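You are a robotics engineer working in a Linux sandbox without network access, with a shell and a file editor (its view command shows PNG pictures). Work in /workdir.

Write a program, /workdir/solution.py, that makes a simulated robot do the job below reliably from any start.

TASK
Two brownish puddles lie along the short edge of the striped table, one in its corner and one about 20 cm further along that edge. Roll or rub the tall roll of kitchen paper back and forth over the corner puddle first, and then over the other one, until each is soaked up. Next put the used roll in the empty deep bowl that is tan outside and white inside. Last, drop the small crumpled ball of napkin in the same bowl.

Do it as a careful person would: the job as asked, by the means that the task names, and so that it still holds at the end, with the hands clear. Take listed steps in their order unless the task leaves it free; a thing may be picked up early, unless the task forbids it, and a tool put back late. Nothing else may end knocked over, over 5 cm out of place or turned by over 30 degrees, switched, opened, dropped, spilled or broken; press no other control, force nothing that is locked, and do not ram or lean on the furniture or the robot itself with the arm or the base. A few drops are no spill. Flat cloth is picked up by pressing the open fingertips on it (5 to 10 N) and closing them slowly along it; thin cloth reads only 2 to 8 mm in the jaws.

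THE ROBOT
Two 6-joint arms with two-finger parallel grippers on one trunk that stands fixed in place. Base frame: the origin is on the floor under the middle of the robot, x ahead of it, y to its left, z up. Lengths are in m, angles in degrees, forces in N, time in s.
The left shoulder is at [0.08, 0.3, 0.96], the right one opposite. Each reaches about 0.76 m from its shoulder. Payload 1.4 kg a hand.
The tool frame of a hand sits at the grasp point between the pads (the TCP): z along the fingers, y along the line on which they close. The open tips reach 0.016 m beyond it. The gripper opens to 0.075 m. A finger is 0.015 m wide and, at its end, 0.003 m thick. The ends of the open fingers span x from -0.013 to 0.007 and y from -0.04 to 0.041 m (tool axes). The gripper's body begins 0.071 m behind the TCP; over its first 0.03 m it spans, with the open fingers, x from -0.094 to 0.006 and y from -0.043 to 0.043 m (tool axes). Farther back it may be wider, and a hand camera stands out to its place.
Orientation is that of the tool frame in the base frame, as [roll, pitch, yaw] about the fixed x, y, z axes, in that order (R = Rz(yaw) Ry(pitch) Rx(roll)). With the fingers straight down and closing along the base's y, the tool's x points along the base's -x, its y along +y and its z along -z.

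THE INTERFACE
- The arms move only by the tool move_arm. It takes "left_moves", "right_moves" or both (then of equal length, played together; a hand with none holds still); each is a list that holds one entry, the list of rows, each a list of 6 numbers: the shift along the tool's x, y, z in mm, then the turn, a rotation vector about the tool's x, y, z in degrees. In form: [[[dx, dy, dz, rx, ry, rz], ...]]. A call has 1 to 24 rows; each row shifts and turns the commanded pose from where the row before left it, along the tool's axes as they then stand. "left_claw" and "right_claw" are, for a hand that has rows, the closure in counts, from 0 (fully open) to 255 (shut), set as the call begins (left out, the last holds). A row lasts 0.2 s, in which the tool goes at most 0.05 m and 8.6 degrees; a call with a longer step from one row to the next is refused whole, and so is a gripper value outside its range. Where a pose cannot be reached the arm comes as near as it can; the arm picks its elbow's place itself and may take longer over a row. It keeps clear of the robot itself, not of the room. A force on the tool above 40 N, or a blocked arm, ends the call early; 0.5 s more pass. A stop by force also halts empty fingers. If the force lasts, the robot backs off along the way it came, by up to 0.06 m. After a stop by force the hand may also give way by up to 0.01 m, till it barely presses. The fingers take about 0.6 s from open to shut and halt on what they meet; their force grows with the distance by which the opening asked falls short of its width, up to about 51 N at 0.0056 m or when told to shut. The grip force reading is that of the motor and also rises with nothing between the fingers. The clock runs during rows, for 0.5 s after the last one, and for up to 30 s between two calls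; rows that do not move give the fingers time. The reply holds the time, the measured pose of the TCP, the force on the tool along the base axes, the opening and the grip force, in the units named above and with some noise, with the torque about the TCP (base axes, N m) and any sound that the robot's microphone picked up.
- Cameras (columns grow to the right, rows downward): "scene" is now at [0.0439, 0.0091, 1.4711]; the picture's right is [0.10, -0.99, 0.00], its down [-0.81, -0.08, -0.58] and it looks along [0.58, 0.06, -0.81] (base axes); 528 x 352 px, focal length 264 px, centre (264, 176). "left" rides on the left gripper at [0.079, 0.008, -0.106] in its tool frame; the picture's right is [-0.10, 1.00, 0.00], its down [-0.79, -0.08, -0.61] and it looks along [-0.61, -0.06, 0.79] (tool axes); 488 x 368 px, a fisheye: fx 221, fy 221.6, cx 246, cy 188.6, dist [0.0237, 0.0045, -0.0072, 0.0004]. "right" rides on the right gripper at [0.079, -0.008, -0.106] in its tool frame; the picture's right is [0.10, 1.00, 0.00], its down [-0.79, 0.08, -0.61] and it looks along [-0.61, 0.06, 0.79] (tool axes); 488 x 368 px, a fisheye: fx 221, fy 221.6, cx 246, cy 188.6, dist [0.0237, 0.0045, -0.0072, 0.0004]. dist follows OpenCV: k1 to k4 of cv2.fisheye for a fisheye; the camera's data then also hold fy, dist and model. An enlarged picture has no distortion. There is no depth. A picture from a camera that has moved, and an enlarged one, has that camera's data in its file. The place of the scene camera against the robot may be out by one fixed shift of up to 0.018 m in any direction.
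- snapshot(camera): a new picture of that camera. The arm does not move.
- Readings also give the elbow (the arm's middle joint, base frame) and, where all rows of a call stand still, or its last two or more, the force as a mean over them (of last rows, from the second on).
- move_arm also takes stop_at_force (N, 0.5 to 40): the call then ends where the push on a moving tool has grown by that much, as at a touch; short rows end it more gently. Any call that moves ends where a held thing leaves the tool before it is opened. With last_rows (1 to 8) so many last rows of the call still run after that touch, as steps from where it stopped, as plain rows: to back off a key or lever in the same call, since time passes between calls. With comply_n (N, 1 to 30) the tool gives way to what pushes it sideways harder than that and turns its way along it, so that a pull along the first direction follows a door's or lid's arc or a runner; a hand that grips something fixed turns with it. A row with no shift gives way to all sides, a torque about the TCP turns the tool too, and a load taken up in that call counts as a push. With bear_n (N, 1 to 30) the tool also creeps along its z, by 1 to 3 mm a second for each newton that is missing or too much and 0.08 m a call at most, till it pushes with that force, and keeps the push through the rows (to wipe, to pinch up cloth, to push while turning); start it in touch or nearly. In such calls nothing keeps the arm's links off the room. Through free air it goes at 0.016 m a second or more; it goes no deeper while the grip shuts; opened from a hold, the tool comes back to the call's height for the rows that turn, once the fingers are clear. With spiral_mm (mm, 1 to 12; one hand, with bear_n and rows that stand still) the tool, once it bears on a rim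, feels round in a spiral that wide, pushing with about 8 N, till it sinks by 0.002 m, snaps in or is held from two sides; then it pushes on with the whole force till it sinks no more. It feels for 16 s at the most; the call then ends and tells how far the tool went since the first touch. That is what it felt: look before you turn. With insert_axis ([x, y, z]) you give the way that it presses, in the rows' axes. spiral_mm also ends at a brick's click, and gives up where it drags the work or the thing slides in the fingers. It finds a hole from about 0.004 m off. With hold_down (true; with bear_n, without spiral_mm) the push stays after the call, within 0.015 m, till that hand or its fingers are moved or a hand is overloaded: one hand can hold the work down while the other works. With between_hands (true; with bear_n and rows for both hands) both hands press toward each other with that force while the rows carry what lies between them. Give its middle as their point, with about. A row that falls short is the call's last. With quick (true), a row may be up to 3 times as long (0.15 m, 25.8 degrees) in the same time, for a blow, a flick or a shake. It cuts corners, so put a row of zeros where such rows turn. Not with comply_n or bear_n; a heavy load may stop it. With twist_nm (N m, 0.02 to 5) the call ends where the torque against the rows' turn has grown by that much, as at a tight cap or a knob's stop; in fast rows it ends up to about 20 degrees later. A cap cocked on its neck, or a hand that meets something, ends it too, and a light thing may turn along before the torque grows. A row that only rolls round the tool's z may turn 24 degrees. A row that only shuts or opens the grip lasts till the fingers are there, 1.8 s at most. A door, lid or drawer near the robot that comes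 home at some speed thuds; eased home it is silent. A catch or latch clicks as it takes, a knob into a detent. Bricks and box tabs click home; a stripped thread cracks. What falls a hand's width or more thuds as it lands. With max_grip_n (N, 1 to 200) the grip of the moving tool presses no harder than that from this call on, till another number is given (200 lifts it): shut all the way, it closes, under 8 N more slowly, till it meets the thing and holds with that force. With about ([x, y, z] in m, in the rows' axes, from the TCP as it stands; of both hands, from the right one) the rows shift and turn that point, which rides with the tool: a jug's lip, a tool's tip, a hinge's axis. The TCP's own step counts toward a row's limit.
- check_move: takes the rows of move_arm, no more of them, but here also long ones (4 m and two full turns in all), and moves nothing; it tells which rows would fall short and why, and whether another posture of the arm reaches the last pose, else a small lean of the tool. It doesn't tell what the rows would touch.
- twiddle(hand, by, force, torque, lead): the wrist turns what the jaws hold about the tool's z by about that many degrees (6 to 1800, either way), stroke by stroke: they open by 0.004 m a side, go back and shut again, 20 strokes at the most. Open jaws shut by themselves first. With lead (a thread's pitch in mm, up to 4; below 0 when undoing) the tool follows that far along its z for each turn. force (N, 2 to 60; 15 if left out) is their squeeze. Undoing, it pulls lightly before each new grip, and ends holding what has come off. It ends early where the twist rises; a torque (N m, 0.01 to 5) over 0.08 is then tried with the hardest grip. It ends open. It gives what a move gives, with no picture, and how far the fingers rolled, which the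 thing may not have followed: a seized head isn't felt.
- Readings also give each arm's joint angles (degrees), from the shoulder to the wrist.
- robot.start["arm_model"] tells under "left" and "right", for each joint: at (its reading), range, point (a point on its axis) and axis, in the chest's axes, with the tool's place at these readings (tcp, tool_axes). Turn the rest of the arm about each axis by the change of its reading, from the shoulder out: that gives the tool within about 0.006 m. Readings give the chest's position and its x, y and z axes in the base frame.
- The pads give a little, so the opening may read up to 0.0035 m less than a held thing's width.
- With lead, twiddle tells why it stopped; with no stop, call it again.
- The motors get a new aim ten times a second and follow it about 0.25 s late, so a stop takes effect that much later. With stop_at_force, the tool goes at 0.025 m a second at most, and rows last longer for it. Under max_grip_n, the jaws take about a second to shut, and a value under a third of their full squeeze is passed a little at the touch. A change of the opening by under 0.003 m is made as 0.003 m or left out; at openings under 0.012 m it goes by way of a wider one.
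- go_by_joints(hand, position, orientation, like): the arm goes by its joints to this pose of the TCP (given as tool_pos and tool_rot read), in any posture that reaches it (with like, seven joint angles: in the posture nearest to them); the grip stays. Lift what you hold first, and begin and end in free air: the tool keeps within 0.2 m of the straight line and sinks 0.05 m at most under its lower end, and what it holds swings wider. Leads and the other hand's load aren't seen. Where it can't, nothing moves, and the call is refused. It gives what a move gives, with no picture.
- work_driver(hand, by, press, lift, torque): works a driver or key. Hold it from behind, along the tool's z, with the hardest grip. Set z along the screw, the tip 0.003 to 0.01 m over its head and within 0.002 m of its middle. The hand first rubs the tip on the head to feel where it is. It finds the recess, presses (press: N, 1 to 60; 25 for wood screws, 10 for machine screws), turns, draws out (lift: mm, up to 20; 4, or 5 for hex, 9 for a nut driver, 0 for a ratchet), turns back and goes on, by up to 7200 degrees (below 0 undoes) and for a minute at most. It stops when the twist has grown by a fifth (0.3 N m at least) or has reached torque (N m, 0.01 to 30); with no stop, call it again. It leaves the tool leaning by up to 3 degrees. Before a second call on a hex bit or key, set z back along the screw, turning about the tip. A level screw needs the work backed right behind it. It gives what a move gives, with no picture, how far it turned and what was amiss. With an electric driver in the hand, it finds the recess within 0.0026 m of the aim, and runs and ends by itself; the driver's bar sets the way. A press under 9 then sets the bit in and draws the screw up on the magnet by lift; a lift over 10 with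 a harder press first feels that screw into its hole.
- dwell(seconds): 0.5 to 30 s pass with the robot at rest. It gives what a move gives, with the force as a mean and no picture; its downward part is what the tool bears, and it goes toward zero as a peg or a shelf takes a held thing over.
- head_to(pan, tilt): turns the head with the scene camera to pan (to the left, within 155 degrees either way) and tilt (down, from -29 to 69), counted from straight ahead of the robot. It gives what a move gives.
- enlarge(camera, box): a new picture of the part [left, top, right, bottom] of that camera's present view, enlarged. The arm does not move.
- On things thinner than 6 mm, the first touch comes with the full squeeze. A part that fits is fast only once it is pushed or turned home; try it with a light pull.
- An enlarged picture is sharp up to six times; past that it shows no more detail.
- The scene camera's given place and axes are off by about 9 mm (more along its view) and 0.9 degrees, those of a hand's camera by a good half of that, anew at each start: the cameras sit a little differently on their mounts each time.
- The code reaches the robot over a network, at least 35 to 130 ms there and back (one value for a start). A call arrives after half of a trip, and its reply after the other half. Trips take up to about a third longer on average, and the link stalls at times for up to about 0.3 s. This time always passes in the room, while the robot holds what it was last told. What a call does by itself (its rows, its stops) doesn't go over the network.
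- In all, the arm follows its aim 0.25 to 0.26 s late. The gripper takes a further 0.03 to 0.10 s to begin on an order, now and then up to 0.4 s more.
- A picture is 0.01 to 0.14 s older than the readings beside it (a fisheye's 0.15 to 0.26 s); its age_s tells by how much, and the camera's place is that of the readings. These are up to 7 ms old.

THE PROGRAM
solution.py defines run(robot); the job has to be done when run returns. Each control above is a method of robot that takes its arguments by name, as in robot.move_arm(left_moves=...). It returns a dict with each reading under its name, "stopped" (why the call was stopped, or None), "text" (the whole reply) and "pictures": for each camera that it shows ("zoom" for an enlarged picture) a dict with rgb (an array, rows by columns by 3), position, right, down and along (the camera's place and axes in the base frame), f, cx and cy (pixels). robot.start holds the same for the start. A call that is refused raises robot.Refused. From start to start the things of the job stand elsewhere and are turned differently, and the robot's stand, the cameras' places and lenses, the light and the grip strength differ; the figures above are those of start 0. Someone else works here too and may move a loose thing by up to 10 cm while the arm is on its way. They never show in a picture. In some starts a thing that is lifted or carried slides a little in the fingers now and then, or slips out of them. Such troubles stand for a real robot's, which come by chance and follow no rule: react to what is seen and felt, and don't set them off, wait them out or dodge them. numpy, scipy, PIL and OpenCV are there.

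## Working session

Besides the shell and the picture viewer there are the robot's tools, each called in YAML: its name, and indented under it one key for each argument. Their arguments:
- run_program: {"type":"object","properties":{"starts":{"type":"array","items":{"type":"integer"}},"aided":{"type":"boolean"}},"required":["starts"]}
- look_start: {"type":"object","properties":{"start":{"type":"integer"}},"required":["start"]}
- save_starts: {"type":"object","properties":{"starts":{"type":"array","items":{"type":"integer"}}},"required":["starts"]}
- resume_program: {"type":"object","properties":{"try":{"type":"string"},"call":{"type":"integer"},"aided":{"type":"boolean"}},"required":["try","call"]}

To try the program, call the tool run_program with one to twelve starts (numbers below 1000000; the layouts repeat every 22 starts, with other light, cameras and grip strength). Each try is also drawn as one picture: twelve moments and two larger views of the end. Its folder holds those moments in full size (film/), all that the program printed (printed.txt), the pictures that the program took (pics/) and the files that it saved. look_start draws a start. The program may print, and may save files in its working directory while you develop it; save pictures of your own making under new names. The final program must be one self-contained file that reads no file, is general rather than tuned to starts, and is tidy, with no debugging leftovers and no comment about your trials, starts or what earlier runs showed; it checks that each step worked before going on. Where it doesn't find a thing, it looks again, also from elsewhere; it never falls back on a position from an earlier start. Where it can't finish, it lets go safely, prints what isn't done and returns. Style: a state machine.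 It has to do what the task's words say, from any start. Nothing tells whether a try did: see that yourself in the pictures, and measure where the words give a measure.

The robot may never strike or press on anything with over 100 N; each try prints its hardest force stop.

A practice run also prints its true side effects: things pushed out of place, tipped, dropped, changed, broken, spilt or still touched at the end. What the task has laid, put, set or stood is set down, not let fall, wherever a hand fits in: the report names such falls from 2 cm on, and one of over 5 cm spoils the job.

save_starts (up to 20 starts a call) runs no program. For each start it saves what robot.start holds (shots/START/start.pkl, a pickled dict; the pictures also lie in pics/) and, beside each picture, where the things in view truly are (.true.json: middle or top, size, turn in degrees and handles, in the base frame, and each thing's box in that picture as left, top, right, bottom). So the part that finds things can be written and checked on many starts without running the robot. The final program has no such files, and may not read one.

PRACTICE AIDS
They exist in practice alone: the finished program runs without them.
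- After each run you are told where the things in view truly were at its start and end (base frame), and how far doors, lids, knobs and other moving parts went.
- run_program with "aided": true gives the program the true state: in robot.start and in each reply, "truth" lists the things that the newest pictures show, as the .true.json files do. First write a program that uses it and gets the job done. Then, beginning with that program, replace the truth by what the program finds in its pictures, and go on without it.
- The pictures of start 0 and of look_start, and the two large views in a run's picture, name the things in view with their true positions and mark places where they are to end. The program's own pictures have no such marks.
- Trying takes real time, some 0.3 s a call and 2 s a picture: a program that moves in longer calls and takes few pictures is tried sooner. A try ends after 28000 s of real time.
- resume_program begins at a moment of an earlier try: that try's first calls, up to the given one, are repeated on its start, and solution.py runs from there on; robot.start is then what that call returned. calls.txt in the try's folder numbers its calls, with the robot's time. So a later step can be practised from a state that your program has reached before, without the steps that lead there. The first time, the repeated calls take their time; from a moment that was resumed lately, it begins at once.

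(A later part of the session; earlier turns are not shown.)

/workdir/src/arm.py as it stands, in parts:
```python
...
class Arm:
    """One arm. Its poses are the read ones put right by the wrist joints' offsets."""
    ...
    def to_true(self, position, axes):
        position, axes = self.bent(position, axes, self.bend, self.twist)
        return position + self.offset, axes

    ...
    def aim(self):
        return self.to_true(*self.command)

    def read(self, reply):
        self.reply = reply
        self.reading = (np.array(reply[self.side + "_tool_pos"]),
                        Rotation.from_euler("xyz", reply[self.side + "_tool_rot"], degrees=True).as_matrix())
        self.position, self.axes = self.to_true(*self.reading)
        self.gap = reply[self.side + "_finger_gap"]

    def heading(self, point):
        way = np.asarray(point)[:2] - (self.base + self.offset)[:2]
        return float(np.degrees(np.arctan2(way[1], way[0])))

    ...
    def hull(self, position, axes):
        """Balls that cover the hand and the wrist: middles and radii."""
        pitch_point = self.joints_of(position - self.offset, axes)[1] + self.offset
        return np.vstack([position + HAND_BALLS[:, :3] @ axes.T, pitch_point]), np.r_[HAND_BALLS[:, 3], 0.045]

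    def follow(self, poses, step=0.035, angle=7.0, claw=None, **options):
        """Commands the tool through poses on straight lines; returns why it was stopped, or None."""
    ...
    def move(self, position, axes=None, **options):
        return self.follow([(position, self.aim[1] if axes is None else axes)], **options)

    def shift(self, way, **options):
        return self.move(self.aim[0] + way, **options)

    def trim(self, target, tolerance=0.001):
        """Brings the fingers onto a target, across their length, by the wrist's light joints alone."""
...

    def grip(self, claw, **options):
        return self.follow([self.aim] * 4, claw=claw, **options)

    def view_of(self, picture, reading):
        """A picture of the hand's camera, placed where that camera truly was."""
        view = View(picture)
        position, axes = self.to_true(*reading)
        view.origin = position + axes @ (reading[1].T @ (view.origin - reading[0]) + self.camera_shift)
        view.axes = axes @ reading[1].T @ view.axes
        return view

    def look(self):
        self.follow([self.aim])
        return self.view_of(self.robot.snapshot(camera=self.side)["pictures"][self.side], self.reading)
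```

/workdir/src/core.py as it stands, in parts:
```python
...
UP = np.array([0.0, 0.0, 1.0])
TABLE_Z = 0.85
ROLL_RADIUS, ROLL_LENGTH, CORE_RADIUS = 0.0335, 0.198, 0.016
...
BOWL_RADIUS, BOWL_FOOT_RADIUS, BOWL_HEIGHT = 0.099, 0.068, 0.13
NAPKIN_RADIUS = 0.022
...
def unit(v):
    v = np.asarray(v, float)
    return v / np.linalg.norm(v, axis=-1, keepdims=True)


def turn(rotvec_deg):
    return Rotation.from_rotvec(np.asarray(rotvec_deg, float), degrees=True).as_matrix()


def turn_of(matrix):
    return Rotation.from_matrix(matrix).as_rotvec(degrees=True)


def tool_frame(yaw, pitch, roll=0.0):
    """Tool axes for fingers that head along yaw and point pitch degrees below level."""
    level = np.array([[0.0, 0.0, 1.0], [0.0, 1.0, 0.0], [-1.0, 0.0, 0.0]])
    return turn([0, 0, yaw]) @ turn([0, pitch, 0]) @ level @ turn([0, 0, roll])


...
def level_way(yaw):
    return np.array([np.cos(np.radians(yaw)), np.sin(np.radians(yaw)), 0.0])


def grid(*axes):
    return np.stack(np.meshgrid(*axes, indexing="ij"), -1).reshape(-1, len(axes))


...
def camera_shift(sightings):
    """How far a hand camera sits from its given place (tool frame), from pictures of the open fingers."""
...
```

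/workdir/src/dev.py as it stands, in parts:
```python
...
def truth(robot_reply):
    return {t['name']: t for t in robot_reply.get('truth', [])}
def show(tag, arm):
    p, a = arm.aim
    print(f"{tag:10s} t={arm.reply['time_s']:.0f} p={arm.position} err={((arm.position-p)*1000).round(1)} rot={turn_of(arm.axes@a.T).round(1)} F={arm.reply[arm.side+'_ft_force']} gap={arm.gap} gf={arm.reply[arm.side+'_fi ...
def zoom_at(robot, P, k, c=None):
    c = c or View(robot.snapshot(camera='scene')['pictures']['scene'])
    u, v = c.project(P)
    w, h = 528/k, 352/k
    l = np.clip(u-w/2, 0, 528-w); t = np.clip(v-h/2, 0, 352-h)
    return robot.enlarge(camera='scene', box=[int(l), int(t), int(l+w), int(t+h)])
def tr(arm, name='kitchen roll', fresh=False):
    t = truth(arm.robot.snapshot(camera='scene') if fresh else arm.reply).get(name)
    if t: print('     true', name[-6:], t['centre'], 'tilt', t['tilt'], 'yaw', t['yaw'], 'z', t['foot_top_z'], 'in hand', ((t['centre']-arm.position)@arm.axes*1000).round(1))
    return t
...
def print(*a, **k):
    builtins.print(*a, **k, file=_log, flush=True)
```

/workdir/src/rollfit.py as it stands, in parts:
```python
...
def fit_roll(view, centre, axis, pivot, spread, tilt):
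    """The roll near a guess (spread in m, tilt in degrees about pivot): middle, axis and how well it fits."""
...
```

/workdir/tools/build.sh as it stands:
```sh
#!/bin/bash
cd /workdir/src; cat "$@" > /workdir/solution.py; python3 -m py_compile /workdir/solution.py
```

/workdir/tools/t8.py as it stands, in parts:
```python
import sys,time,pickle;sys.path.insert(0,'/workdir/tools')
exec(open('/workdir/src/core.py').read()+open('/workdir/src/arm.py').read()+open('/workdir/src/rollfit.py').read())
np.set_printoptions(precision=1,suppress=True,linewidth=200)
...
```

```bash
cd /workdir; cp src/hands.py src/hands_old.py; cat > src/hands.py <<'E'


GRIP_PITCH, GRIP_DEPTH = 36, 0.017
HALF_ROLL = ROLL_LENGTH / 2
STANDING = UP * (TABLE_Z + HALF_ROLL)


def flat(point):
    return np.array([point[0], point[1], 0.0])


def bowl_distance(points, bowl):
    """How far points lie from the bowl's wall."""
    local = np.stack([np.linalg.norm(points[..., :2] - bowl[:2], axis=-1) - BOWL_FOOT_RADIUS,
                      points[..., 2] - TABLE_Z], -1)
    wall = np.array([BOWL_RADIUS - BOWL_FOOT_RADIUS, BOWL_HEIGHT])
    return np.linalg.norm(local - np.clip(local @ wall / (wall @ wall), 0, 1)[..., None] * wall, axis=-1)


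def rod_distance(points, centre, axis):
    """How far points lie from a roll's body."""
    along = (points - centre) @ axis
    aside = np.linalg.norm(points - centre - along[..., None] * axis, axis=-1) - ROLL_RADIUS
    beyond = np.abs(along) - HALF_ROLL
    return np.hypot(np.maximum(aside, 0), np.maximum(beyond, 0)) + np.minimum(np.maximum(aside, beyond), 0)


def roll_frame(yaw, lean=0.0, sway=0.0):
    """Axes of a roll whose top leans back, against yaw, and sways to the right."""
    return turn([0, 0, yaw]) @ turn([0, -lean, 0]) @ turn([sway, 0, 0])


def lowest_of(centre, axis):
    """The height of a roll's lowest edge above the table."""
    return centre[2] - abs(axis[2]) * HALF_ROLL - np.hypot(*axis[:2]) * ROLL_RADIUS - TABLE_Z


class Hold:
    """How the roll sits in the hand; its axis points to the held end."""

    def __init__(self, arm, centre, axis):
        self.centre, self.axis = (centre - arm.position) @ arm.axes, axis @ arm.axes

    @property
    def pitch(self):
        """The hand's pitch at which the roll hangs upright."""
        return np.degrees(np.arctan2(-self.axis[2], -self.axis[0]))

    def roll(self, position, axes):
        return position + axes @ self.centre, axes @ self.axis

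    def pose(self, place, height, frame):
        """The hand's pose that brings the roll's foot over place, its lowest edge at this height above the table."""
        left = unit(np.array([0.0, 1.0, 0.0]) - self.axis * self.axis[1])
        axes = frame @ np.array([np.cross(left, self.axis), left, self.axis])
        foot = flat(place) + UP * (TABLE_Z + height + ROLL_RADIUS * np.hypot(*frame[:2, 2]))
        return foot - axes @ (self.centre - self.axis * HALF_ROLL), axes


class Handling:
    """The left arm's moves among the things on the table."""

    def __init__(self, robot):
        self.robot, self.arm = robot, Arm(robot, "left")
        self.bowl = self.napkin = self.roll = self.hold = None
        self.sightings = []

    def clearance(self, position, axes, ignore=""):
        """The least room between the hand, with the roll if it holds it, and the things around."""
        middles, radii = self.arm.hull(position, axes)
        room = [middles[:, 2] - radii - TABLE_Z + 0.012]
        if self.hold:
            centre, axis = self.hold.roll(position, axes)
            middles = np.vstack([middles, centre + np.outer(np.linspace(-0.085, 0.085, 7), axis)])
            radii = np.r_[radii, [ROLL_RADIUS + 0.003] * 7]
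        elif self.roll is not None and ignore != "roll":
            room.append(rod_distance(middles, *self.roll) - radii)
        room.append(bowl_distance(middles, self.bowl) - radii)
        if self.napkin is not None and ignore != "napkin":
            room.append(np.linalg.norm(middles - self.napkin, axis=1) - radii - NAPKIN_RADIUS)
        return np.concatenate(room).min()

    def path_room(self, poses):
        room = 1.0
        for (a, a_axes), (b, b_axes) in zip(poses[:-1], poses[1:]):
            swing = turn_of(a_axes.T @ b_axes)
            for share in np.linspace(0, 1, 2 + int(np.linalg.norm(b - a) / 0.02 + np.linalg.norm(swing) / 8))[1:]:
                pose = a + share * (b - a), a_axes @ turn(share * swing)
                room = min(room, self.clearance(*pose), 0.03 + 10 * self.arm.spare(*pose))
                if self.hold:
                    room = min(room, lowest_of(*self.hold.roll(*pose)))
        return room

    def travel(self, position, axes, step=0.03):
        """Goes to a pose by the plainest way that keeps clear of things."""
        start, goal = self.arm.aim, (position, axes)

        def drawn(pose, back, up):
            return pose[0] - back * level_way(self.arm.heading(pose[0])) + up * UP, pose[1]

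        ways = [[goal]]
        for back, up in ((0, 0.04), (0.05, 0.02), (0.04, 0.08), (0.12, 0.05), (0.08, 0.15), (0.16, 0.15)):
            ways += [[drawn(goal, back, up), goal], [drawn(start, back, up), goal],
                     [drawn(start, back, up), drawn(goal, back, up), goal]]
        wanted = min(0.03, self.path_room([start, start]), self.path_room([goal, goal])) - 0.002
        rooms = []
        for way in ways:
            rooms.append(self.path_room([start] + way))
            if rooms[-1] >= wanted:
                break
        if max(rooms) < wanted: print('  tight way', round(max(rooms), 3), round(wanted, 3))  # DEBUG
        return self.arm.follow(ways[int(np.argmax(rooms))], step=step)

    def within_reach(self, position, axes):
        """The pose, drawn in as far as the arm needs."""
        for _ in range(60):
            if self.arm.spare(position, axes) > 0.004:
                break
            position = position - 0.004 * level_way(self.arm.heading(position))
        return position, axes

    def sink(self, depth, step=0.004):
        """Lowers the hand by depth; returns True as soon as it bears on something."""
        arm, stalled = self.arm, 0
        goal = arm.position[2] - depth
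        while arm.position[2] > goal + 0.0015:
            before = arm.position[2]
            arm.shift(-step * UP)
            stalled = stalled + 1 if before - arm.position[2] < 0.45 * step else 0
            if stalled == 2:
                return True
        return False

    def calibrate(self, centre, axis):
        """Finds the wrist's offsets from sightings of the roll, which stands upright on the table."""
        arm = self.arm
        self.sightings.append((arm.reading, (centre - arm.position) @ arm.axes, axis @ arm.axes))

        def misses(offsets):
            arm.calibrate(*offsets)
            found = []
            for reading, centre, axis in self.sightings:
                position, axes = arm.to_true(*reading)
                found += [((position + axes @ centre)[2] - STANDING[2]) / 0.002, *np.degrees(axes[:2] @ axis) / 1.5]
            return found

        arm.calibrate(*least_squares(misses, [arm.bend, arm.twist], loss="soft_l1").x)
        return arm.position + arm.axes @ self.sightings[-1][1]

    def study_roll(self):
        """Looks at the standing roll with the hand's camera; False if it isn't where it was thought to be."""
        arm = self.arm
        for distance, height, pitch in ((0.15, 0.07, 35), (0.11, 0.06, 27)):
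            centre = self.roll[0]
            yaw = arm.heading(centre)
            distance = min(distance, np.linalg.norm((centre - arm.base)[:2]) - 0.28)
            self.travel(*self.within_reach(centre - distance * level_way(yaw) + height * UP, tool_frame(yaw, pitch)))
            spread, tilt = (0.008, 2) if self.sightings else (0.02, 4)
            centre, axis, quality = fit_roll(arm.look(), centre, UP, arm.position, spread, tilt)
            print('  study', centre, np.degrees(axis[:2]), round(quality, 2))  # DEBUG
            if quality < 0.2:
                return False
            self.roll = self.calibrate(centre, axis), UP
        return True

    def grip_point(self, top, yaw, pitch, past):
        """Where the fingers hold the roll above its loose sheet, their middle past its axis by so much."""
        angle = np.radians(pitch)
        return top + past * level_way(yaw) + UP * (0.007 / np.cos(angle) - past * np.tan(angle) - GRIP_DEPTH)

    def plan_grip(self):
        """The steepest grip on the standing roll that the arm reaches: yaw, pitch and how far past the axis."""
        top = self.roll[0] + UP * HALF_ROLL
        plans = []
        for aside, pitch, past in grid([0, -12, 12, -24], np.arange(GRIP_PITCH, -17, -2), [0.002, -0.004]):
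            yaw = self.arm.heading(top) + aside
            point, axes = self.grip_point(top, yaw, pitch, past), tool_frame(yaw, pitch)
            spare = min(self.arm.spare(point + rise * UP, axes) for rise in (0, 0.03))
            room = self.clearance(point, axes, "roll")
            merit = pitch - 0.3 * abs(aside) + 2000 * past + 8000 * (min(spare, 0.002) + min(room, 0.015))
            plans.append((merit, yaw, pitch, past))
        return max(plans)[1:]

    def grasp_standing_roll(self):
        """Lowers the open fingers round the roll's top under the hand camera's eye and shuts them."""
        arm = self.arm
        yaw, pitch, past = self.plan_grip()
        axes, ahead = tool_frame(yaw, pitch), level_way(yaw)
        top = self.roll[0] + UP * HALF_ROLL
        print('plan', round(yaw), pitch, past)  # DEBUG
        self.travel(*self.within_reach(self.grip_point(top, yaw, pitch, past) - 0.05 * ahead + 0.055 * UP, axes))
        for back, rise in ((0.05, 0.04), (0.0, 0.04)):
            place = self.grip_point(top, yaw, pitch, past) - back * ahead + rise * UP
            arm.settle(place, axes)
            centre, axis, quality = fit_roll(arm.look(), top - UP * HALF_ROLL, UP, top, 0.004, 1.0)
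            top = centre + axis * HALF_ROLL
            print('  near', top, np.degrees(axis[:2]), round(quality, 2))  # DEBUG
            if quality < 0.2:
                return False
        point = self.grip_point(top, yaw, pitch, past)
        arm.shift(point + 0.026 * UP - arm.position, step=0.008)
        arm.trim(point + 0.026 * UP)
        tr(arm)  # DEBUG
        stalled = self.sink(0.013)
        arm.trim(flat(point) + UP * arm.position[2])
        stalled = self.sink(arm.position[2] - point[2])
        print('  sunk', stalled, (arm.position - point) * 1000); tr(arm)  # DEBUG
        if arm.position[2] > point[2] + 0.009:
            return False
        arm.grip(255)
        show('shut', arm); tr(arm)  # DEBUG
        self.hold = Hold(arm, top - UP * HALF_ROLL, UP)
        return self.holds_roll()

    def holds_roll(self):
        return 0.035 < self.arm.gap < 0.07

    def upright_over(self, place, height):
        return self.hold.pose(place, height, roll_frame(self.arm.heading(place)))

    def lift_roll(self, height):
        """Raises the held roll, drawing it in where the arm is too stretched to go straight up."""
        arm = self.arm
        rise = height - lowest_of(*self.hold.roll(arm.position, arm.axes))
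        arm.move(*self.within_reach(arm.position + rise * UP, arm.axes), step=0.012)

    def touch_down(self, place):
        """Brings the held roll upright onto the table."""
        self.travel(*self.upright_over(place, 0.06), step=0.02)
        self.arm.move(*self.upright_over(place, 0.022), step=0.01)
        return self.sink(0.05)

    def let_go_upward(self):
        arm = self.arm
        arm.shift(0.004 * UP)
        self.roll = self.hold.roll(arm.position, arm.axes)
        arm.grip(0)
        self.hold = None
        arm.move(*self.within_reach(arm.position + 0.065 * UP, arm.axes), step=0.01)

    def rub(self, spots):
        """Rubs the roll's foot back and forth over a patch of the table, in lanes across the fingers."""
        arm = self.arm
        middle = spots.mean(0)
        frame = roll_frame(arm.heading(middle))
        if not self.touch_down(middle):
            return False
        show('touched', arm); tr(arm)  # DEBUG
        height = lowest_of(*self.hold.roll(*arm.aim))
        local = (spots - middle) @ frame
        reach = np.maximum(np.abs(local[:, :2]).max(0) - 0.015, [0.012, 0.025])
        for lane in (0, 1, -1):
            ends = [middle + frame[:, 0] * lane * reach[0] + frame[:, 1] * side * reach[1] for side in (1, -1, 1, -1)]
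            arm.follow([self.hold.pose(end, height, frame) for end in ends], step=0.012)
            show('rub', arm); tr(arm)  # DEBUG
        arm.move(*self.hold.pose(middle, height, frame), step=0.012)
        self.lift_roll(0.07)
        return self.holds_roll()

    def plan_pinch(self, ball):
        """The best pose in which the fingers close on the ball, and the room that the arm has to spare in it."""
        plans = []
        for aside, pitch in grid([0, -15, 15, -30, 30], np.arange(42, 71, 4)):
            axes = tool_frame(self.arm.heading(ball) + aside, pitch)
            point = flat(ball) + UP * (TABLE_Z + 0.026)
            poses = [(point + rise * UP, axes) for rise in (0, 0.07)]
            margin = min(min(self.arm.spare(*pose) for pose in poses),
                         min(self.clearance(*pose, "napkin") for pose in poses) - 0.012)
            plans.append((min(margin, 0.008) + 2e-5 * (pitch - 0.5 * abs(aside)), margin, point, axes))
        return max(plans, key=lambda plan: plan[0])[1:]

    def rake_pose(self, ball, pull, gap, aside):
        """The pose that sets the roll's foot behind the ball, as upright as the reach allows, and its margin."""
        plans = []
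        for lean in range(0, 55, 3):
            frame = roll_frame(self.arm.heading(ball) + aside, lean)
            axis = frame[:, 2]
            normal = unit(pull - UP * (pull @ axis) / axis[2])
            on_axis = ball - normal * (ROLL_RADIUS + NAPKIN_RADIUS + gap)
            foot = on_axis + axis * (TABLE_Z + 0.008 + ROLL_RADIUS * np.hypot(*axis[:2]) - on_axis[2]) / axis[2]
            position, axes = self.hold.pose(foot, 0.008, frame)
            plans.append((min(self.arm.spare(position + 0.04 * UP, axes), 0.004) - 1e-6 * lean, position, axes, lean))
        spare, position, axes, lean = max(plans, key=lambda plan: plan[0])
        position, axes = self.within_reach(position, axes)
        while rod_distance(ball, *self.hold.roll(position, axes)) < NAPKIN_RADIUS - 0.004:
            position = position + 0.002 * UP
        return position, axes

    def rake(self, length):
        """Draws the ball nearer with the roll's foot, by one short pull."""
        arm, ball = self.arm, self.napkin
        plans = []
        for veer, aside in grid([0, 20, 40, 60], [0, -15, -30]):
            pull = level_way(arm.heading(ball) + 180 - veer)
            poses = [self.rake_pose(ball, pull, 0.012, aside)]
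            poses += [self.rake_pose(ball + pull * length * share, pull, 0, aside) for share in (1 / 3, 2 / 3, 1)]
            room = min(self.clearance(*pose, "napkin") for pose in poses)
            hook = lowest_of(*self.hold.roll(*poses[0]))
            gain = self.plan_pinch(ball + pull * length)[0] if aside == 0 else gain
            plans.append((3 * min(room, 0.012) + min(room, 0.04) + min(gain, 0.008) - 2 * hook + 2e-5 * (aside - veer),
                          poses, veer, aside, room, hook))
        _, poses, *info = max(plans, key=lambda plan: plan[0])
        print('rake', np.round(info, 3))  # DEBUG
        self.travel(*self.within_reach(poses[0][0] + 0.06 * UP, poses[0][1]), step=0.02)
        arm.settle(poses[0][0] + 0.03 * UP, poses[0][1])
        arm.shift(-0.02 * UP, step=0.008)
        arm.trim(poses[0][0])
        for before, after in zip(poses[:-1], poses[1:]):
            c, ax = self.hold.roll(arm.position, arm.axes); print('  edge', round(lowest_of(c, ax), 3), 'lean', round(np.degrees(np.arccos(ax[2]))), c); tr(arm); tr(arm, 'crumpled napkin')  # DEBUG
            arm.move(arm.aim[0] + after[0] - before[0], after[1] @ before[1].T @ arm.aim[1], step=0.006, angle=3)
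            arm.trim(after[0], 0.003)
        tr(arm); tr(arm, 'crumpled napkin')  # DEBUG
        self.napkin = None
        self.lift_roll(0.08)

    def set_roll_in_bowl(self):
        """Lowers the roll along its axis into the bowl, leaning toward the rim on which it will rest."""
        arm = self.arm
        frame = roll_frame(arm.heading(self.bowl), 20, 16)
        axis = frame[:, 2]
        position, axes = self.hold.pose(self.bowl - 0.026 * unit(flat(axis)), 0.022, frame)
        self.travel(position + 0.16 * axis, axes, step=0.02)
        show('over bowl', arm); tr(arm)  # DEBUG
        arm.move(position, step=0.012)
        show('in bowl', arm); tr(arm)  # DEBUG
        self.sink(0.04)
        show('touched', arm); tr(arm); tr(arm, 'enamel bowl')  # DEBUG
        self.let_go_upward()
        self.roll = self.bowl + UP * 0.04 + 0.03 * unit(flat(axis)), unit(unit(flat(axis)) * 0.65 + 0.76 * UP)
        tr(arm); tr(arm, 'enamel bowl')  # DEBUG

    def pinch_napkin(self):
        arm = self.arm
        margin, point, axes = self.plan_pinch(self.napkin)
        print('pinch', round(margin, 3), point, np.degrees(np.arcsin(-axes[2, 2])))  # DEBUG
        self.travel(point + 0.07 * UP, axes)
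        arm.look()
        arm.settle(point + 0.035 * UP, axes)
        arm.look()
        arm.shift(-0.015 * UP, step=0.008)
        self.sink(arm.position[2] - point[2])
        arm.trim(point, 0.003)
        tr(arm, 'crumpled napkin')  # DEBUG
        arm.grip(255)
        show('shut', arm); tr(arm, 'crumpled napkin')  # DEBUG
        self.napkin = None
        arm.move(*self.within_reach(arm.position + 0.08 * UP, arm.axes), step=0.015)
        return arm.gap > 0.008

    def drop_napkin(self):
        """Lets the ball fall into the bowl beside the roll."""
        arm = self.arm
        yaw = arm.heading(self.bowl)
        plans = []
        for ahead, left, height, pitch in grid([-0.03, -0.015, 0, 0.02], [0.03, 0.045], [0.17, 0.2, 0.23], np.arange(0, 51, 10)):
            point = flat(self.bowl) + ahead * level_way(yaw) + left * level_way(yaw + 90) + UP * (TABLE_Z + height)
            axes = tool_frame(arm.heading(point), pitch)
            merit = 3 * min(arm.spare(point, axes), 0.004) + min(self.clearance(point, axes), 0.035) + 0.05 * (ahead - height)
            plans.append((merit, point, axes))
        _, point, axes = max(plans, key=lambda plan: plan[0])
        print('drop', point - self.bowl, np.degrees(np.arcsin(-axes[2, 2])), self.clearance(point, axes), arm.spare(point, axes))  # DEBUG
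        self.travel(point, axes, step=0.02)
        show('over bowl', arm); tr(arm, 'crumpled napkin')  # DEBUG
        arm.grip(0)
        tr(arm, 'crumpled napkin'); tr(arm); tr(arm, 'enamel bowl')  # DEBUG
E
python3 - <<'E'
p='/workdir/src/arm.py';s=open(p).read()
s=s.replace('''    def grip(self''','''    def settle(self, position, axes):
        """Moves to a pose and makes up for the joints' friction and sag."""
        self.move(position, axes, step=0.012)
        along = (position - self.position) @ self.axes[:, 2]
        if abs(along) > 0.003:
            self.shift(along * self.axes[:, 2])
        self.trim(position, 0.002)

    def grip(self''')
open(p,'w').write(s)
E
cat > src/exp8.py <<'E'
PARK = np.array([0.33, 0.42, 1.08]), tool_frame(25, 50)
def true_napkin(job):
    for k in range(2):
        t = truth(job.robot.snapshot(camera='scene' if k == 0 else 'left')).get('crumpled napkin')
        if t: return np.array(t['centre'])
    print('napkin not in truth')
def run(robot):
    T = truth(robot.start); job = Handling(robot); arm = job.arm
    arm.camera_shift = camera_shift([(arm.view_of(robot.start['pictures']['left'], arm.reading), arm.position, arm.axes)])
    job.roll = np.array(T['kitchen roll']['centre']), UP; job.bowl = np.array(T['enamel bowl']['centre'])
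    job.napkin = np.array(T['crumpled napkin']['centre'])
    arm.move([0.36, 0.3, 1.05], tool_frame(0, 55))
    robot.head_to(pan=8, tilt=48)
    job.study_roll()
    print('grasp', job.grasp_standing_roll())
    job.lift_roll(0.07)
    if job.hold.pitch < 28:
        spots = [job.bowl+[x, y, 0] for x, y in ((0.03, 0.3), (0.0, 0.29), (0.04, 0.36))]
        place = max(spots, key=lambda p: np.linalg.norm((p-job.napkin)[:2]))
        print('down', job.touch_down(place)); tr(arm)
        job.let_go_upward(); tr(arm)
        job.roll = flat(job.roll[0])+STANDING, UP
        print('grasp', job.grasp_standing_roll())
        job.lift_roll(0.07)
    arm.look()
    ring = np.array([0.045*level_way(a) for a in range(0, 360, 30)])
    for off in ([-0.065, 0.37, 0], [-0.07, 0.185, 0]):
        print('rub', job.rub(flat(job.bowl+off)+ring))
    arm.look(); zoom_at(robot, flat(job.bowl)+[-0.065, 0.28, TABLE_Z+0.05], 3)
    for k in range(5):
        m = job.plan_pinch(job.napkin)[0]
        print('napkin', job.napkin, 'margin', round(m, 3))
        if m > 0.002: break
        job.rake(0.06)
        job.napkin = true_napkin(job)
    job.set_roll_in_bowl()
    job.napkin = true_napkin(job)
    print('pinched', job.pinch_napkin())
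    job.drop_napkin()
    job.travel(*PARK)
    zoom_at(robot, job.bowl, 4); zoom_at(robot, flat(job.bowl)+[-0.065, 0.28, TABLE_Z], 4)
E
tools/build.sh core.py arm.py rollfit.py dev.py hands.py exp8.py
```

```text
(no output)
```

run_program:
  starts: [0,11,10]
  aided: true

```text
start 0: the program ran to its end; ended at 180 s after 154 calls; force stops 0; side effects: none; picture: runs/016_start0/film.png
truly, at the start (base frame, m): kitchen roll middle [0.679, 0.254, 0.949], turned 12.0 degrees; enamel bowl middle [0.54, -0.13, 0.915], turned -90.0 degrees; crumpled napkin middle [0.723, 0.008, 0.87], turned -10.0 degrees; dough crate middle [0.625, -0.395, 0.896], turned -86.0 degrees; dough crate lid middle [0.625, -0.395, 0.945], turned -86.0 degrees; striped cloth middle [0.628, -0.39, 0.946], its own corners [[0.397, -0.237, 0.933], [0.433, -0.57, 0.925], [0.843, -0.539, 0.928], [0.814, -0.223, 0.908]], 92% lying open
truly, at the end (base frame, m): kitchen roll middle [0.501, -0.13, 0.954], turned -35.0 degrees; enamel bowl middle [0.54, -0.13, 0.915], turned -90.0 degrees; crumpled napkin middle [0.578, -0.092, 0.876], turned 17.0 degrees; dough crate middle [0.625, -0.395, 0.896], turned -86.0 degrees; dough crate lid middle [0.625, -0.395, 0.945], turned -86.0 degrees; striped cloth middle [0.628, -0.39, 0.946], its own corners [[0.397, -0.237, 0.933], [0.433, -0.57, 0.925], [0.843, -0.539, 0.928], [0.814, -0.223, 0.908]], 92% lying open
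truly, parts that move: red storage box latch turns from 0 (shut) to 80 (open) degrees: -0 at the start, -0 to -0 on the way, -0 at the end; red storage box lid turns from 0 (shut) to 110 (open) degrees: -0 at the start, -0 to -0 on the way, -0 at the end

start 11: the program ran to its end; ended at 236 s after 212 calls; force stops 0; side effects: napkin wad on the floor; kitchen roll on the floor; picture: runs/016_start11/film.png
truly, at the start (base frame, m): kitchen roll middle [0.795, 0.103, 0.949], turned 114.0 degrees; enamel bowl middle [0.59, -0.23, 0.915], turned -90.0 degrees; crumpled napkin middle [0.76, -0.161, 0.87], turned -115.0 degrees; dough crate middle [0.675, -0.495, 0.896], turned -86.0 degrees; dough crate lid middle [0.675, -0.495, 0.945], turned -86.0 degrees; striped cloth middle [0.678, -0.49, 0.946], its own corners [[0.447, -0.337, 0.933], [0.483, -0.67, 0.925], [0.893, -0.639, 0.928], [0.864, -0.323, 0.908]], 92% lying open
truly, at the end (base frame, m): kitchen roll middle [0.363, -0.066, 0.031], turned 69.0 degrees; enamel bowl middle [0.591, -0.232, 0.915], turned -91.0 degrees; crumpled napkin middle [-0.09, -0.575, 0.018], turned -35.0 degrees; dough crate middle [0.675, -0.495, 0.896], turned -86.0 degrees; dough crate lid middle [0.675, -0.495, 0.945], turned -86.0 degrees; striped cloth middle [0.678, -0.49, 0.946], its own corners [[0.447, -0.337, 0.933], [0.483, -0.67, 0.925], [0.893, -0.639, 0.928], [0.864, -0.323, 0.908]], 92% lying open
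truly, parts that move: red storage box latch turns from 0 (shut) to 80 (open) degrees: -0 at the start, -0 to -0 on the way, -0 at the end; red storage box lid turns from 0 (shut) to 110 (open) degrees: -0 at the start, -0 to -0 on the way, -0 at the end

start 10: the program ran to its end; ended at 224 s after 183 calls; force stops 0; side effects: none; picture: runs/016_start10/film.png
truly, at the start (base frame, m): kitchen roll middle [0.793, 0.126, 0.949], turned -104.0 degrees; enamel bowl middle [0.59, -0.13, 0.915], turned -90.0 degrees; crumpled napkin middle [0.758, -0.059, 0.87], turned 177.0 degrees; dough crate middle [0.675, -0.395, 0.896], turned -86.0 degrees; dough crate lid middle [0.675, -0.395, 0.945], turned -86.0 degrees; striped cloth middle [0.678, -0.39, 0.946], its own corners [[0.447, -0.237, 0.933], [0.483, -0.57, 0.925], [0.893, -0.539, 0.928], [0.864, -0.223, 0.908]], 92% lying open
truly, at the end (base frame, m): kitchen roll middle [0.558, -0.127, 0.954], turned -111.0 degrees; enamel bowl middle [0.582, -0.14, 0.915], turned -82.0 degrees; crumpled napkin middle [0.618, -0.088, 0.927], turned 154.0 degrees; dough crate middle [0.675, -0.395, 0.896], turned -86.0 degrees; dough crate lid middle [0.675, -0.395, 0.945], turned -86.0 degrees; striped cloth middle [0.678, -0.39, 0.946], its own corners [[0.447, -0.237, 0.933], [0.483, -0.57, 0.925], [0.893, -0.539, 0.928], [0.864, -0.223, 0.908]], 92% lying open
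truly, parts that move: red storage box latch turns from 0 (shut) to 80 (open) degrees: -0 at the start, -0 to -0 on the way, -0 at the end; red storage box lid turns from 0 (shut) to 110 (open) degrees: -0 at the start, -0 to -0 on the way, -0 at the end
```

```bash
cd /workdir; cat runs/016_start0/log.txt | cut -c1-170 | sed 's/ rot=\[[^]]*\]//; s/ F=\[[^]]*\]//; s/n roll //; s/  */ /g'
```

```text
 study [0.678 0.255 0.92 ] [ 1.224 -0.931] 0.46
 study [0.684 0.254 0.949] [-0.728 0.003] 0.42
plan -4 26.0 0.002
 near [0.68 0.254 1.047] [0.069 0.448] 0.39
 near [0.681 0.252 1.048] [0.747 0.02 ] 0.28
 true [0.679, 0.254, 0.949] tilt 0 yaw 12.0 z [0.85, 1.048] in hand [106.1 3. 43.7]
 sunk False [ 2.61 -0.625 -1.445]
 true [0.679, 0.254, 0.949] tilt 0 yaw 12.0 z [0.85, 1.048] in hand [81.4 3.1 33. ]
shut t=26 p=[0.686 0.25 1.036] err=[ 1.4 1.2 -2.6] gap=0.0527 gf=47.8 
 true [0.679, 0.254, 0.949] tilt 0 yaw 12.0 z [0.85, 1.048] in hand [81.5 4.1 31.4]
grasp True
down True
 true [0.579, 0.234, 0.95] tilt 1 yaw 10.0 z [0.85, 1.049] in hand [80. 4.2 31.1]
 true [0.577, 0.234, 0.949] tilt 0 yaw 10.0 z [0.85, 1.048] in hand [133.6 3.2 55.9]
plan -7 36.0 0.002
 near [0.58 0.235 1.048] [-0.146 0.099] 0.45
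 near [0.58 0.234 1.049] [-0.675 -0.657] 0.28
 true [0.577, 0.234, 0.949] tilt 0 yaw 10.0 z [0.85, 1.048] in hand [95.2 0.7 66.2]
 sunk False [-1.172 0.687 -0.581]
 true [0.577, 0.234, 0.949] tilt 0 yaw 10.0 z [0.85, 1.048] in hand [73.5 -0.2 50.5]
shut t=55 p=[0.581 0.234 1.039] err=[0. 0.1 0.9] gap=0.053 gf=47.5 
 true [0.577, 0.235, 0.949] tilt 1 yaw 9.0 z [0.85, 1.049] in hand [74.4 1.1 50. ]
grasp True
touched t=64 p=[0.477 0.241 1.038] err=[ 0.3 1.4 -1.7] gap=0.053 gf=48.0 
 true [0.473, 0.244, 0.949] tilt 1 yaw 9.0 z [0.85, 1.049] in hand [73.7 2.5 50.6]
rub t=68 p=[0.472 0.215 1.038] err=[ 0.2 4. -1.5] gap=0.053 gf=47.5 
 true [0.468, 0.218, 0.949] tilt 1 yaw 10.0 z [0.85, 1.049] in hand [74.6 2.7 49.6]
rub t=73 p=[0.5 0.21 1.039] err=[-1.6 3.2 -1.1] gap=0.053 gf=47.1 
 true [0.495, 0.213, 0.95] tilt 1 yaw 10.0 z [0.85, 1.049] in hand [74.3 2.4 49. ]
rub t=78 p=[0.443 0.217 1.039] err=[ 0.1 1.9 -1.3] gap=0.053 gf=47.7 
 true [0.439, 0.22, 0.95] tilt 1 yaw 9.0 z [0.85, 1.049] in hand [73.8 2.7 49.3]
rub True
touched t=89 p=[0.473 0.055 1.039] err=[ 2.2 0.7 -0.6] gap=0.053 gf=47.9 
 true [0.469, 0.059, 0.95] tilt 1 yaw -12.0 z [0.85, 1.049] in hand [75.2 1.7 48.6]
rub t=93 p=[0.457 0.03 1.04 ] err=[ 0.7 1.2 -0.2] gap=0.053 gf=47.6 
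 true [0.452, 0.035, 0.95] tilt 1 yaw -12.0 z [0.85, 1.049] in hand [76.3 2.1 47.6]
rub t=98 p=[0.482 0.016 1.04 ] err=[-0.5 2.8 0.4] gap=0.053 gf=47.8 
 true [0.477, 0.023, 0.95] tilt 2 yaw -12.0 z [0.85, 1.05] in hand [76.9 3.4 48. ]
rub t=103 p=[0.434 0.045 1.04 ] err=[ 3.6 1.4 -0.1] gap=0.053 gf=47.5 
 true [0.429, 0.051, 0.95] tilt 1 yaw -12.0 z [0.85, 1.05] in hand [76.7 2.5 47.3]
rub True
napkin [0.723 0.008 0.87 ] margin -0.094
rake [0. 0. 0.075 0.008]
 edge 0.005 lean 30 [0.74 0.002 0.957]
 true [0.734, 0.005, 0.953] tilt 29 yaw -3.0 z [0.845, 1.06] in hand [77.1 0.9 46. ]
 true napkin [0.719, 0.01, 0.87] tilt 0 yaw -7.0 z [0.85, 0.89] in hand [161.4 -0.1 39.3]
 edge 0.004 lean 26 [0.723 0.01 0.957]
 true [0.717, 0.013, 0.953] tilt 24 yaw -4.0 z [0.845, 1.061] in hand [77.6 0.4 46.5]
 true napkin [0.697, 0.022, 0.872] tilt 7 yaw 3.0 z [0.848, 0.895] in hand [161.3 1.3 40.2]
 edge 0.003 lean 23 [0.708 0.017 0.958]
 true [0.703, 0.019, 0.954] tilt 21 yaw -4.0 z [0.846, 1.062] in hand [77.1 0.2 47.5]
 true napkin [0.681, 0.027, 0.87] tilt 0 yaw 17.0 z [0.85, 0.89] in hand [164.3 -0.7 44.9]
 true [0.688, 0.026, 0.954] tilt 18 yaw -5.0 z [0.847, 1.061] in hand [77.6 0.7 47.5]
 true napkin [0.663, 0.035, 0.87] tilt 0 yaw 25.0 z [0.85, 0.89] in hand [165.7 -1.1 46.6]
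napkin [0.645 0.042 0.87 ] margin -0.013
rake [0. 0. 0.064 0.008]
 edge 0.007 lean 16 [0.682 0.027 0.961]
 true [0.676, 0.03, 0.957] tilt 14 yaw -5.0 z [0.851, 1.064] in hand [78.5 0.1 47.3]
 true napkin [0.645, 0.042, 0.87] tilt 0 yaw 26.0 z [0.85, 0.89] in hand [171.7 -0.9 46.4]
 edge 0.002 lean 14 [0.662 0.036 0.957]
 true [0.656, 0.039, 0.953] tilt 12 yaw -5.0 z [0.847, 1.059] in hand [78.1 0.1 47.2]
 true napkin [0.622, 0.054, 0.873] tilt 14 yaw 31.0 z [0.846, 0.899] in hand [166.3 0.7 43.7]
 edge 0.002 lean 11 [0.647 0.043 0.955]
 true [0.641, 0.046, 0.953] tilt 9 yaw -5.0 z [0.848, 1.057] in hand [77.2 0.7 47.1]
 true napkin [0.606, 0.063, 0.87] tilt 1 yaw 24.0 z [0.85, 0.89] in hand [168.8 2.5 48.5]
 true [0.627, 0.052, 0.952] tilt 6 yaw -5.0 z [0.849, 1.055] in hand [77.7 1.6 47.6]
 true napkin [0.588, 0.071, 0.87] tilt 0 yaw 23.0 z [0.85, 0.89] in hand [170.4 4. 49.2]
napkin [0.57 0.08 0.87] margin 0.012
over bowl t=141 p=[ 0.413 -0.125 1.193] err=[-4.5 3.3 -8.2] gap=0.053 gf=46.4 
 true [0.442, -0.121, 1.107] tilt 23 yaw -23.0 z [0.998, 1.216] in hand [77.6 -3. 47. ]
in bowl t=144 p=[ 0.482 -0.128 1.056] err=[-4.8 2.2 -1.1] gap=0.053 gf=46.6 
 true [0.513, -0.123, 0.97] tilt 23 yaw -22.0 z [0.862, 1.079] in hand [77.9 -0.8 47.5]
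touched t=148 p=[ 0.484 -0.129 1.041] err=[-2.2 0.9 8.5] gap=0.053 gf=47.7 
 true [0.518, -0.126, 0.957] tilt 24 yaw -22.0 z [0.848, 1.065] in hand [77. -0.3 47.9]
 true l bowl [0.54, -0.13, 0.915] tilt 0 yaw -90.0 z [0.85, 0.98] in hand [113.2 -1.9 78.8]
 true [0.5, -0.126, 0.954] tilt 34 yaw -30.0 z [0.847, 1.061] in hand [127.7 -25.1 49. ]
 true l bowl [0.54, -0.13, 0.915] tilt 0 yaw -90.0 z [0.85, 0.98] in hand [158.6 -16. 94.8]
pinch 0.012 [0.57 0.08 0.876] 53.99999999999999
 true napkin [0.57, 0.08, 0.87] tilt 0 yaw 23.0 z [0.85, 0.89] in hand [ 6.1 -0.3 -0.2]
shut t=168 p=[0.575 0.079 0.872] err=[ 0.3 -1.7 6.8] gap=0.0243 gf=49.3 
 true napkin [0.57, 0.079, 0.87] tilt 0 yaw 20.0 z [0.85, 0.89] in hand [ 4.8 -1.6 -1.3]
pinched True
drop [0.02 0.023 0.165] 19.999999999999993 0.04385618816917677 0.013422362354607476
over bowl t=174 p=[ 0.556 -0.106 1.085] err=[-3.4 1.5 5.4] gap=0.0243 gf=49.3 
 true napkin [0.551, -0.103, 1.08] tilt 34 yaw 9.0 z [1.046, 1.114] in hand [ 7.1 -1. -3.7]
 true napkin [0.578, -0.092, 0.876] tilt 59 yaw 17.0 z [0.838, 0.913] in hand [195.1 25.1 78. ]
 true [0.501, -0.129, 0.954] tilt 33 yaw -35.0 z [0.847, 1.061] in hand [134.8 -52. 16.4]
 true l bowl [0.54, -0.13, 0.915] tilt 0 yaw -90.0 z [0.85, 0.98] in hand [160.9 -28.5 58.9]
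```

```bash
cd /workdir; cat runs/016_start11/log.txt | cut -c1-170 | sed 's/ rot=\[[^]]*\]//; s/ F=\[[^]]*\]//; s/n roll //; s/  */ /g; s/ z \[[^]]*\]//' | grep -v -E "near|study"
```

```text
plan -15 -16.0 -0.004
 true [0.795, 0.103, 0.949] tilt 0 yaw 114.0 in hand [107.5 1.2 -26.9]
 sunk False [ 0.127 -0.274 -2.07 ]
 true [0.795, 0.103, 0.949] tilt 0 yaw 114.0 in hand [ 80.8 1.5 -20.1]
shut t=30 p=[0.792 0.102 1.031] err=[-0.3 0.7 9.4] gap=0.053 gf=58.9 
 true [0.795, 0.102, 0.949] tilt 0 yaw 113.0 in hand [ 79.9 1. -19.5]
grasp True
down True
 true [0.63, 0.13, 0.949] tilt 0 yaw 111.0 in hand [ 77.9 1.6 -18.6]
 true [0.631, 0.13, 0.949] tilt 0 yaw 111.0 in hand [130.3 1.8 -31.7]
plan -17 36.0 0.002
 true [0.631, 0.13, 0.949] tilt 0 yaw 111.0 in hand [96.4 -0.9 59.7]
 sunk False [ 2.474 -1.209 1.177]
 true [0.631, 0.13, 0.949] tilt 0 yaw 111.0 in hand [76.2 -0.4 49.3]
shut t=65 p=[0.636 0.129 1.04 ] err=[-0.1 0.1 -7.8] gap=0.0523 gf=58.4 
 true [0.63, 0.13, 0.949] tilt 0 yaw 111.0 in hand [77.1 -1.1 48.9]
grasp True
touched t=74 p=[0.53 0.138 1.039] err=[ 1.3 -1.1 -3.2] gap=0.0523 gf=58.0 
 true [0.524, 0.139, 0.949] tilt 0 yaw 109.0 in hand [75.9 -0.7 48.4]
rub t=78 p=[0.519 0.111 1.039] err=[-0.1 -0.2 -3.1] gap=0.0523 gf=58.4 
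 true [0.513, 0.112, 0.949] tilt 0 yaw 108.0 in hand [76.1 -1. 48.3]
rub t=83 p=[0.544 0.103 1.039] err=[-3.4 1.5 -2.9] gap=0.0523 gf=58.4 
 true [0.537, 0.105, 0.949] tilt 0 yaw 108.0 in hand [76.5 -0.7 48.2]
rub t=88 p=[0.492 0.12 1.039] err=[ 0.3 -0.6 -3.4] gap=0.0523 gf=57.4 
 true [0.486, 0.121, 0.949] tilt 0 yaw 108.0 in hand [75.8 -1.5 48.2]
rub True
touched t=98 p=[ 0.524 -0.048 1.041] err=[ 1.1 -0.5 -4.9] gap=0.0523 gf=58.2 
 true [0.519, -0.045, 0.949] tilt 1 yaw 91.0 in hand [77.4 -1. 50.3]
rub t=102 p=[ 0.506 -0.071 1.041] err=[ 0.6 -0.2 -4.9] gap=0.0523 gf=58.6 
 true [0.501, -0.068, 0.949] tilt 1 yaw 90.0 in hand [77.7 -0.7 49.9]
rub t=107 p=[ 0.527 -0.089 1.042] err=[-1.9 0.2 -4.3] gap=0.0523 gf=58.1 
 true [0.521, -0.085, 0.95] tilt 1 yaw 90.0 in hand [77.8 -0.8 49.2]
rub t=112 p=[ 0.484 -0.054 1.041] err=[ 1.8 -0.6 -5.3] gap=0.0523 gf=58.4 
 true [0.479, -0.051, 0.949] tilt 1 yaw 90.0 in hand [77. -0.8 50.1]
rub True
napkin [ 0.76 -0.161 0.87 ] margin -0.192
rake [ 20. -15. 0.024 0.012]
 tight way 0.022 0.028
 edge 0.002 lean 51 [ 0.734 -0.154 0.941]
 true [0.731, -0.153, 0.939] tilt 51 yaw 68.0 in hand [76.8 -2. 46.9]
 true napkin [0.752, -0.149, 0.87] tilt 0 yaw -149.0 in hand [145.9 17.9 40.1]
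 edge 0.002 lean 51 [ 0.74 -0.145 0.94 ]
 true [0.735, -0.147, 0.938] tilt 51 yaw 68.0 in hand [77.3 -5.3 47.7]
 true napkin [0.753, -0.146, 0.87] tilt 0 yaw -147.0 in hand [145.5 10.7 41.2]
 edge 0.007 lean 44 [ 0.734 -0.132 0.951]
 true [0.732, -0.136, 0.952] tilt 48 yaw 70.0 in hand [75.2 -4.7 52.2]
 true napkin [0.75, -0.131, 0.87] tilt 0 yaw -152.0 in hand [157.4 12.5 49. ]
 true [0.726, -0.126, 0.958] tilt 44 yaw 72.0 in hand [75.1 -4.5 52. ]
 true napkin [0.746, -0.121, 0.87] tilt 0 yaw -152.0 in hand [163.8 12.7 55.8]
napkin [ 0.746 -0.121 0.87 ] margin -0.16
rake [0. 0. 0.03 0.008]
 edge 0.001 lean 45 [ 0.754 -0.126 0.945]
 true [0.755, -0.127, 0.947] tilt 49 yaw 85.0 in hand [74.3 -1.1 51.7]
 true napkin [0.746, -0.121, 0.87] tilt 0 yaw -152.0 in hand [148.7 -0.3 29.1]
 edge 0.009 lean 39 [ 0.735 -0.114 0.957]
 true [0.736, -0.116, 0.958] tilt 43 yaw 87.0 in hand [75.1 -1.5 52.7]
 true napkin [0.73, -0.114, 0.87] tilt 0 yaw -145.0 in hand [162.7 -2.9 41.6]
 edge 0.013 lean 37 [ 0.722 -0.107 0.962]
 true [0.724, -0.109, 0.963] tilt 41 yaw 88.0 in hand [74.9 -1.1 53.4]
 true napkin [0.73, -0.114, 0.87] tilt 0 yaw -145.0 in hand [168.1 -2.3 59. ]
 true [0.707, -0.098, 0.958] tilt 37 yaw 89.0 in hand [74.8 -0.5 53.2]
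 true napkin [0.706, -0.106, 0.87] tilt 0 yaw -141.0 in hand [162.5 -7.9 61.3]
napkin [ 0.703 -0.105 0.87 ] margin -0.117
rake [ 0. -15. 0.042 0.008]
 edge 0.003 lean 36 [ 0.719 -0.103 0.953]
 true [0.718, -0.108, 0.955] tilt 40 yaw 73.0 in hand [73.6 -4.8 52.8]
 true napkin [0.703, -0.105, 0.87] tilt 0 yaw -140.0 in hand [158.8 -12. 40.3]
 edge 0.004 lean 32 [ 0.701 -0.094 0.956]
 true [0.701, -0.098, 0.958] tilt 36 yaw 74.0 in hand [73.7 -2.8 53.3]
 true napkin [0.689, -0.098, 0.87] tilt 0 yaw -132.0 in hand [162.1 -11.1 50.8]
 edge 0.007 lean 30 [ 0.688 -0.086 0.959]
 true [0.688, -0.09, 0.96] tilt 34 yaw 74.0 in hand [74.8 -2.9 52.9]
 true napkin [0.684, -0.095, 0.87] tilt 0 yaw -134.0 in hand [164.3 -8.6 63.4]
 true [0.676, -0.082, 0.963] tilt 31 yaw 75.0 in hand [73.6 -1.7 52.5]
 true napkin [0.67, -0.086, 0.87] tilt 1 yaw -136.0 in hand [165.8 -8.4 65.5]
napkin [ 0.663 -0.083 0.87 ] margin -0.073
rake [ 0. -30. 0.046 0.008]
 edge 0.006 lean 37 [ 0.69 -0.076 0.955]
 true [0.687, -0.081, 0.958] tilt 41 yaw 58.0 in hand [73.3 -5.2 53.7]
 true napkin [0.663, -0.083, 0.87] tilt 0 yaw -137.0 in hand [161.8 -24.4 42.5]
 edge 0.005 lean 30 [ 0.671 -0.067 0.958]
 true [0.671, -0.07, 0.96] tilt 34 yaw 59.0 in hand [73.7 -2. 52.5]
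 true napkin [0.652, -0.075, 0.87] tilt 0 yaw -136.0 in hand [163.8 -20.4 57.8]
 edge 0.008 lean 27 [ 0.656 -0.062 0.961]
 true [0.656, -0.066, 0.962] tilt 32 yaw 59.0 in hand [74.3 -2.2 53.4]
 true napkin [0.646, -0.07, 0.87] tilt 0 yaw -137.0 in hand [165.5 -12.1 66.3]
 true [0.64, -0.058, 0.961] tilt 28 yaw 60.0 in hand [74.4 -1.9 53.3]
 true napkin [0.628, -0.055, 0.87] tilt 0 yaw -145.0 in hand [165.2 -9.9 64.4]
napkin [ 0.627 -0.055 0.87 ] margin -0.03
rake [ 0. -15. 0.044 0.008]
 edge 0.007 lean 24 [ 0.659 -0.067 0.961]
 true [0.66, -0.071, 0.963] tilt 28 yaw 76.0 in hand [73.7 -2.4 53.2]
 true napkin [0.627, -0.055, 0.87] tilt 0 yaw -148.0 in hand [171.9 -15.3 39.9]
 edge 0.006 lean 18 [ 0.639 -0.055 0.96 ]
 true [0.64, -0.058, 0.961] tilt 22 yaw 77.0 in hand [74. -1.6 53.3]
 true napkin [0.623, -0.052, 0.87] tilt 0 yaw -140.0 in hand [165.5 -9.6 66.5]
 edge 0.007 lean 15 [ 0.626 -0.049 0.962]
 true [0.628, -0.052, 0.962] tilt 19 yaw 77.0 in hand [74.3 -1.1 53.7]
 true napkin [0.604, -0.042, 0.87] tilt 0 yaw -137.0 in hand [168.7 -11.9 64.2]
 true [0.606, -0.042, 0.963] tilt 19 yaw 77.0 in hand [72.9 -3.1 53.7]
 true napkin [0.586, -0.033, 0.87] tilt 0 yaw -137.0 in hand [166.8 -11.1 68.9]
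['left hand out of reach, approached as far as the arm can: row 8 (row 8: the arm is stretched; short by 0.019 m and 1.0 degrees)'] None
over bowl t=197 p=[ 0.524 -0.123 1.163] err=[0. 0. 0.] gap=0.0518 gf=54.9 
 true [0.539, -0.115, 1.078] tilt 13 yaw 81.0 in hand [79.8 3.4 34.2]
['left hand out of reach, approached as far as the arm can: row 5 (row 5: the arm is stretched; short by 0.012 m and 0.0 degrees)'] None
in bowl t=199 p=[ 0.535 -0.146 1.177] err=[0. 0. 0.] gap=0.0497 gf=57.0 
 true [0.545, -0.128, 1.08] tilt 13 yaw 75.0 in hand [97.4 2.9 17.8]
touched t=201 p=[ 0.538 -0.148 1.167] err=[ 3.1 -2.9 1.8] gap=0.0494 gf=56.5 
 true [0.545, -0.127, 1.079] tilt 13 yaw 74.0 in hand [90. 4.7 9.9]
 true l bowl [0.59, -0.23, 0.915] tilt 0 yaw -90.0 in hand [218.9 -74.3 139. ]
 true [0.363, -0.066, 0.031] tilt 90 yaw 69.0 in hand [1055.2 -174.8 341.9]
 true l bowl [0.59, -0.23, 0.915] tilt 0 yaw -90.0 in hand [146.6 -24.5 233.7]
pinch 0.013 [ 0.586 -0.033 0.876] 42.0
 true napkin [0.581, -0.037, 0.87] tilt 0 yaw -132.0 in hand [ 8. -7.1 -10.9]
shut t=224 p=[ 0.595 -0.037 0.868] err=[-26.9 -8.3 -37.7] gap=0.0 gf=43.2 
 true napkin [-0.078, -0.547, 0.019] tilt 169 yaw -7.0 in hand [ 856. -818.7 174.5]
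pinched False
drop [0.01 0.053 0.165] -0.0 0.027734544275062334 0.012315634272193121
over bowl t=229 p=[ 0.583 -0.186 1.033] err=[-17.3 -9.5 -47.4] gap=0.0 gf=43.5 
 true napkin [-0.09, -0.575, 0.018] tilt 85 yaw -35.0 in hand [1055.6 -710.4 -121.6]
 true napkin [-0.09, -0.575, 0.018] tilt 85 yaw -35.0 in hand [1056.2 -711.7 -123.9]
 true [0.363, -0.066, 0.031] tilt 90 yaw 69.0 in hand [1023.4 -31.2 -140.3]
 true l bowl [0.591, -0.232, 0.915] tilt 0 yaw -91.0 in hand [115. -25.9 48.8]
```

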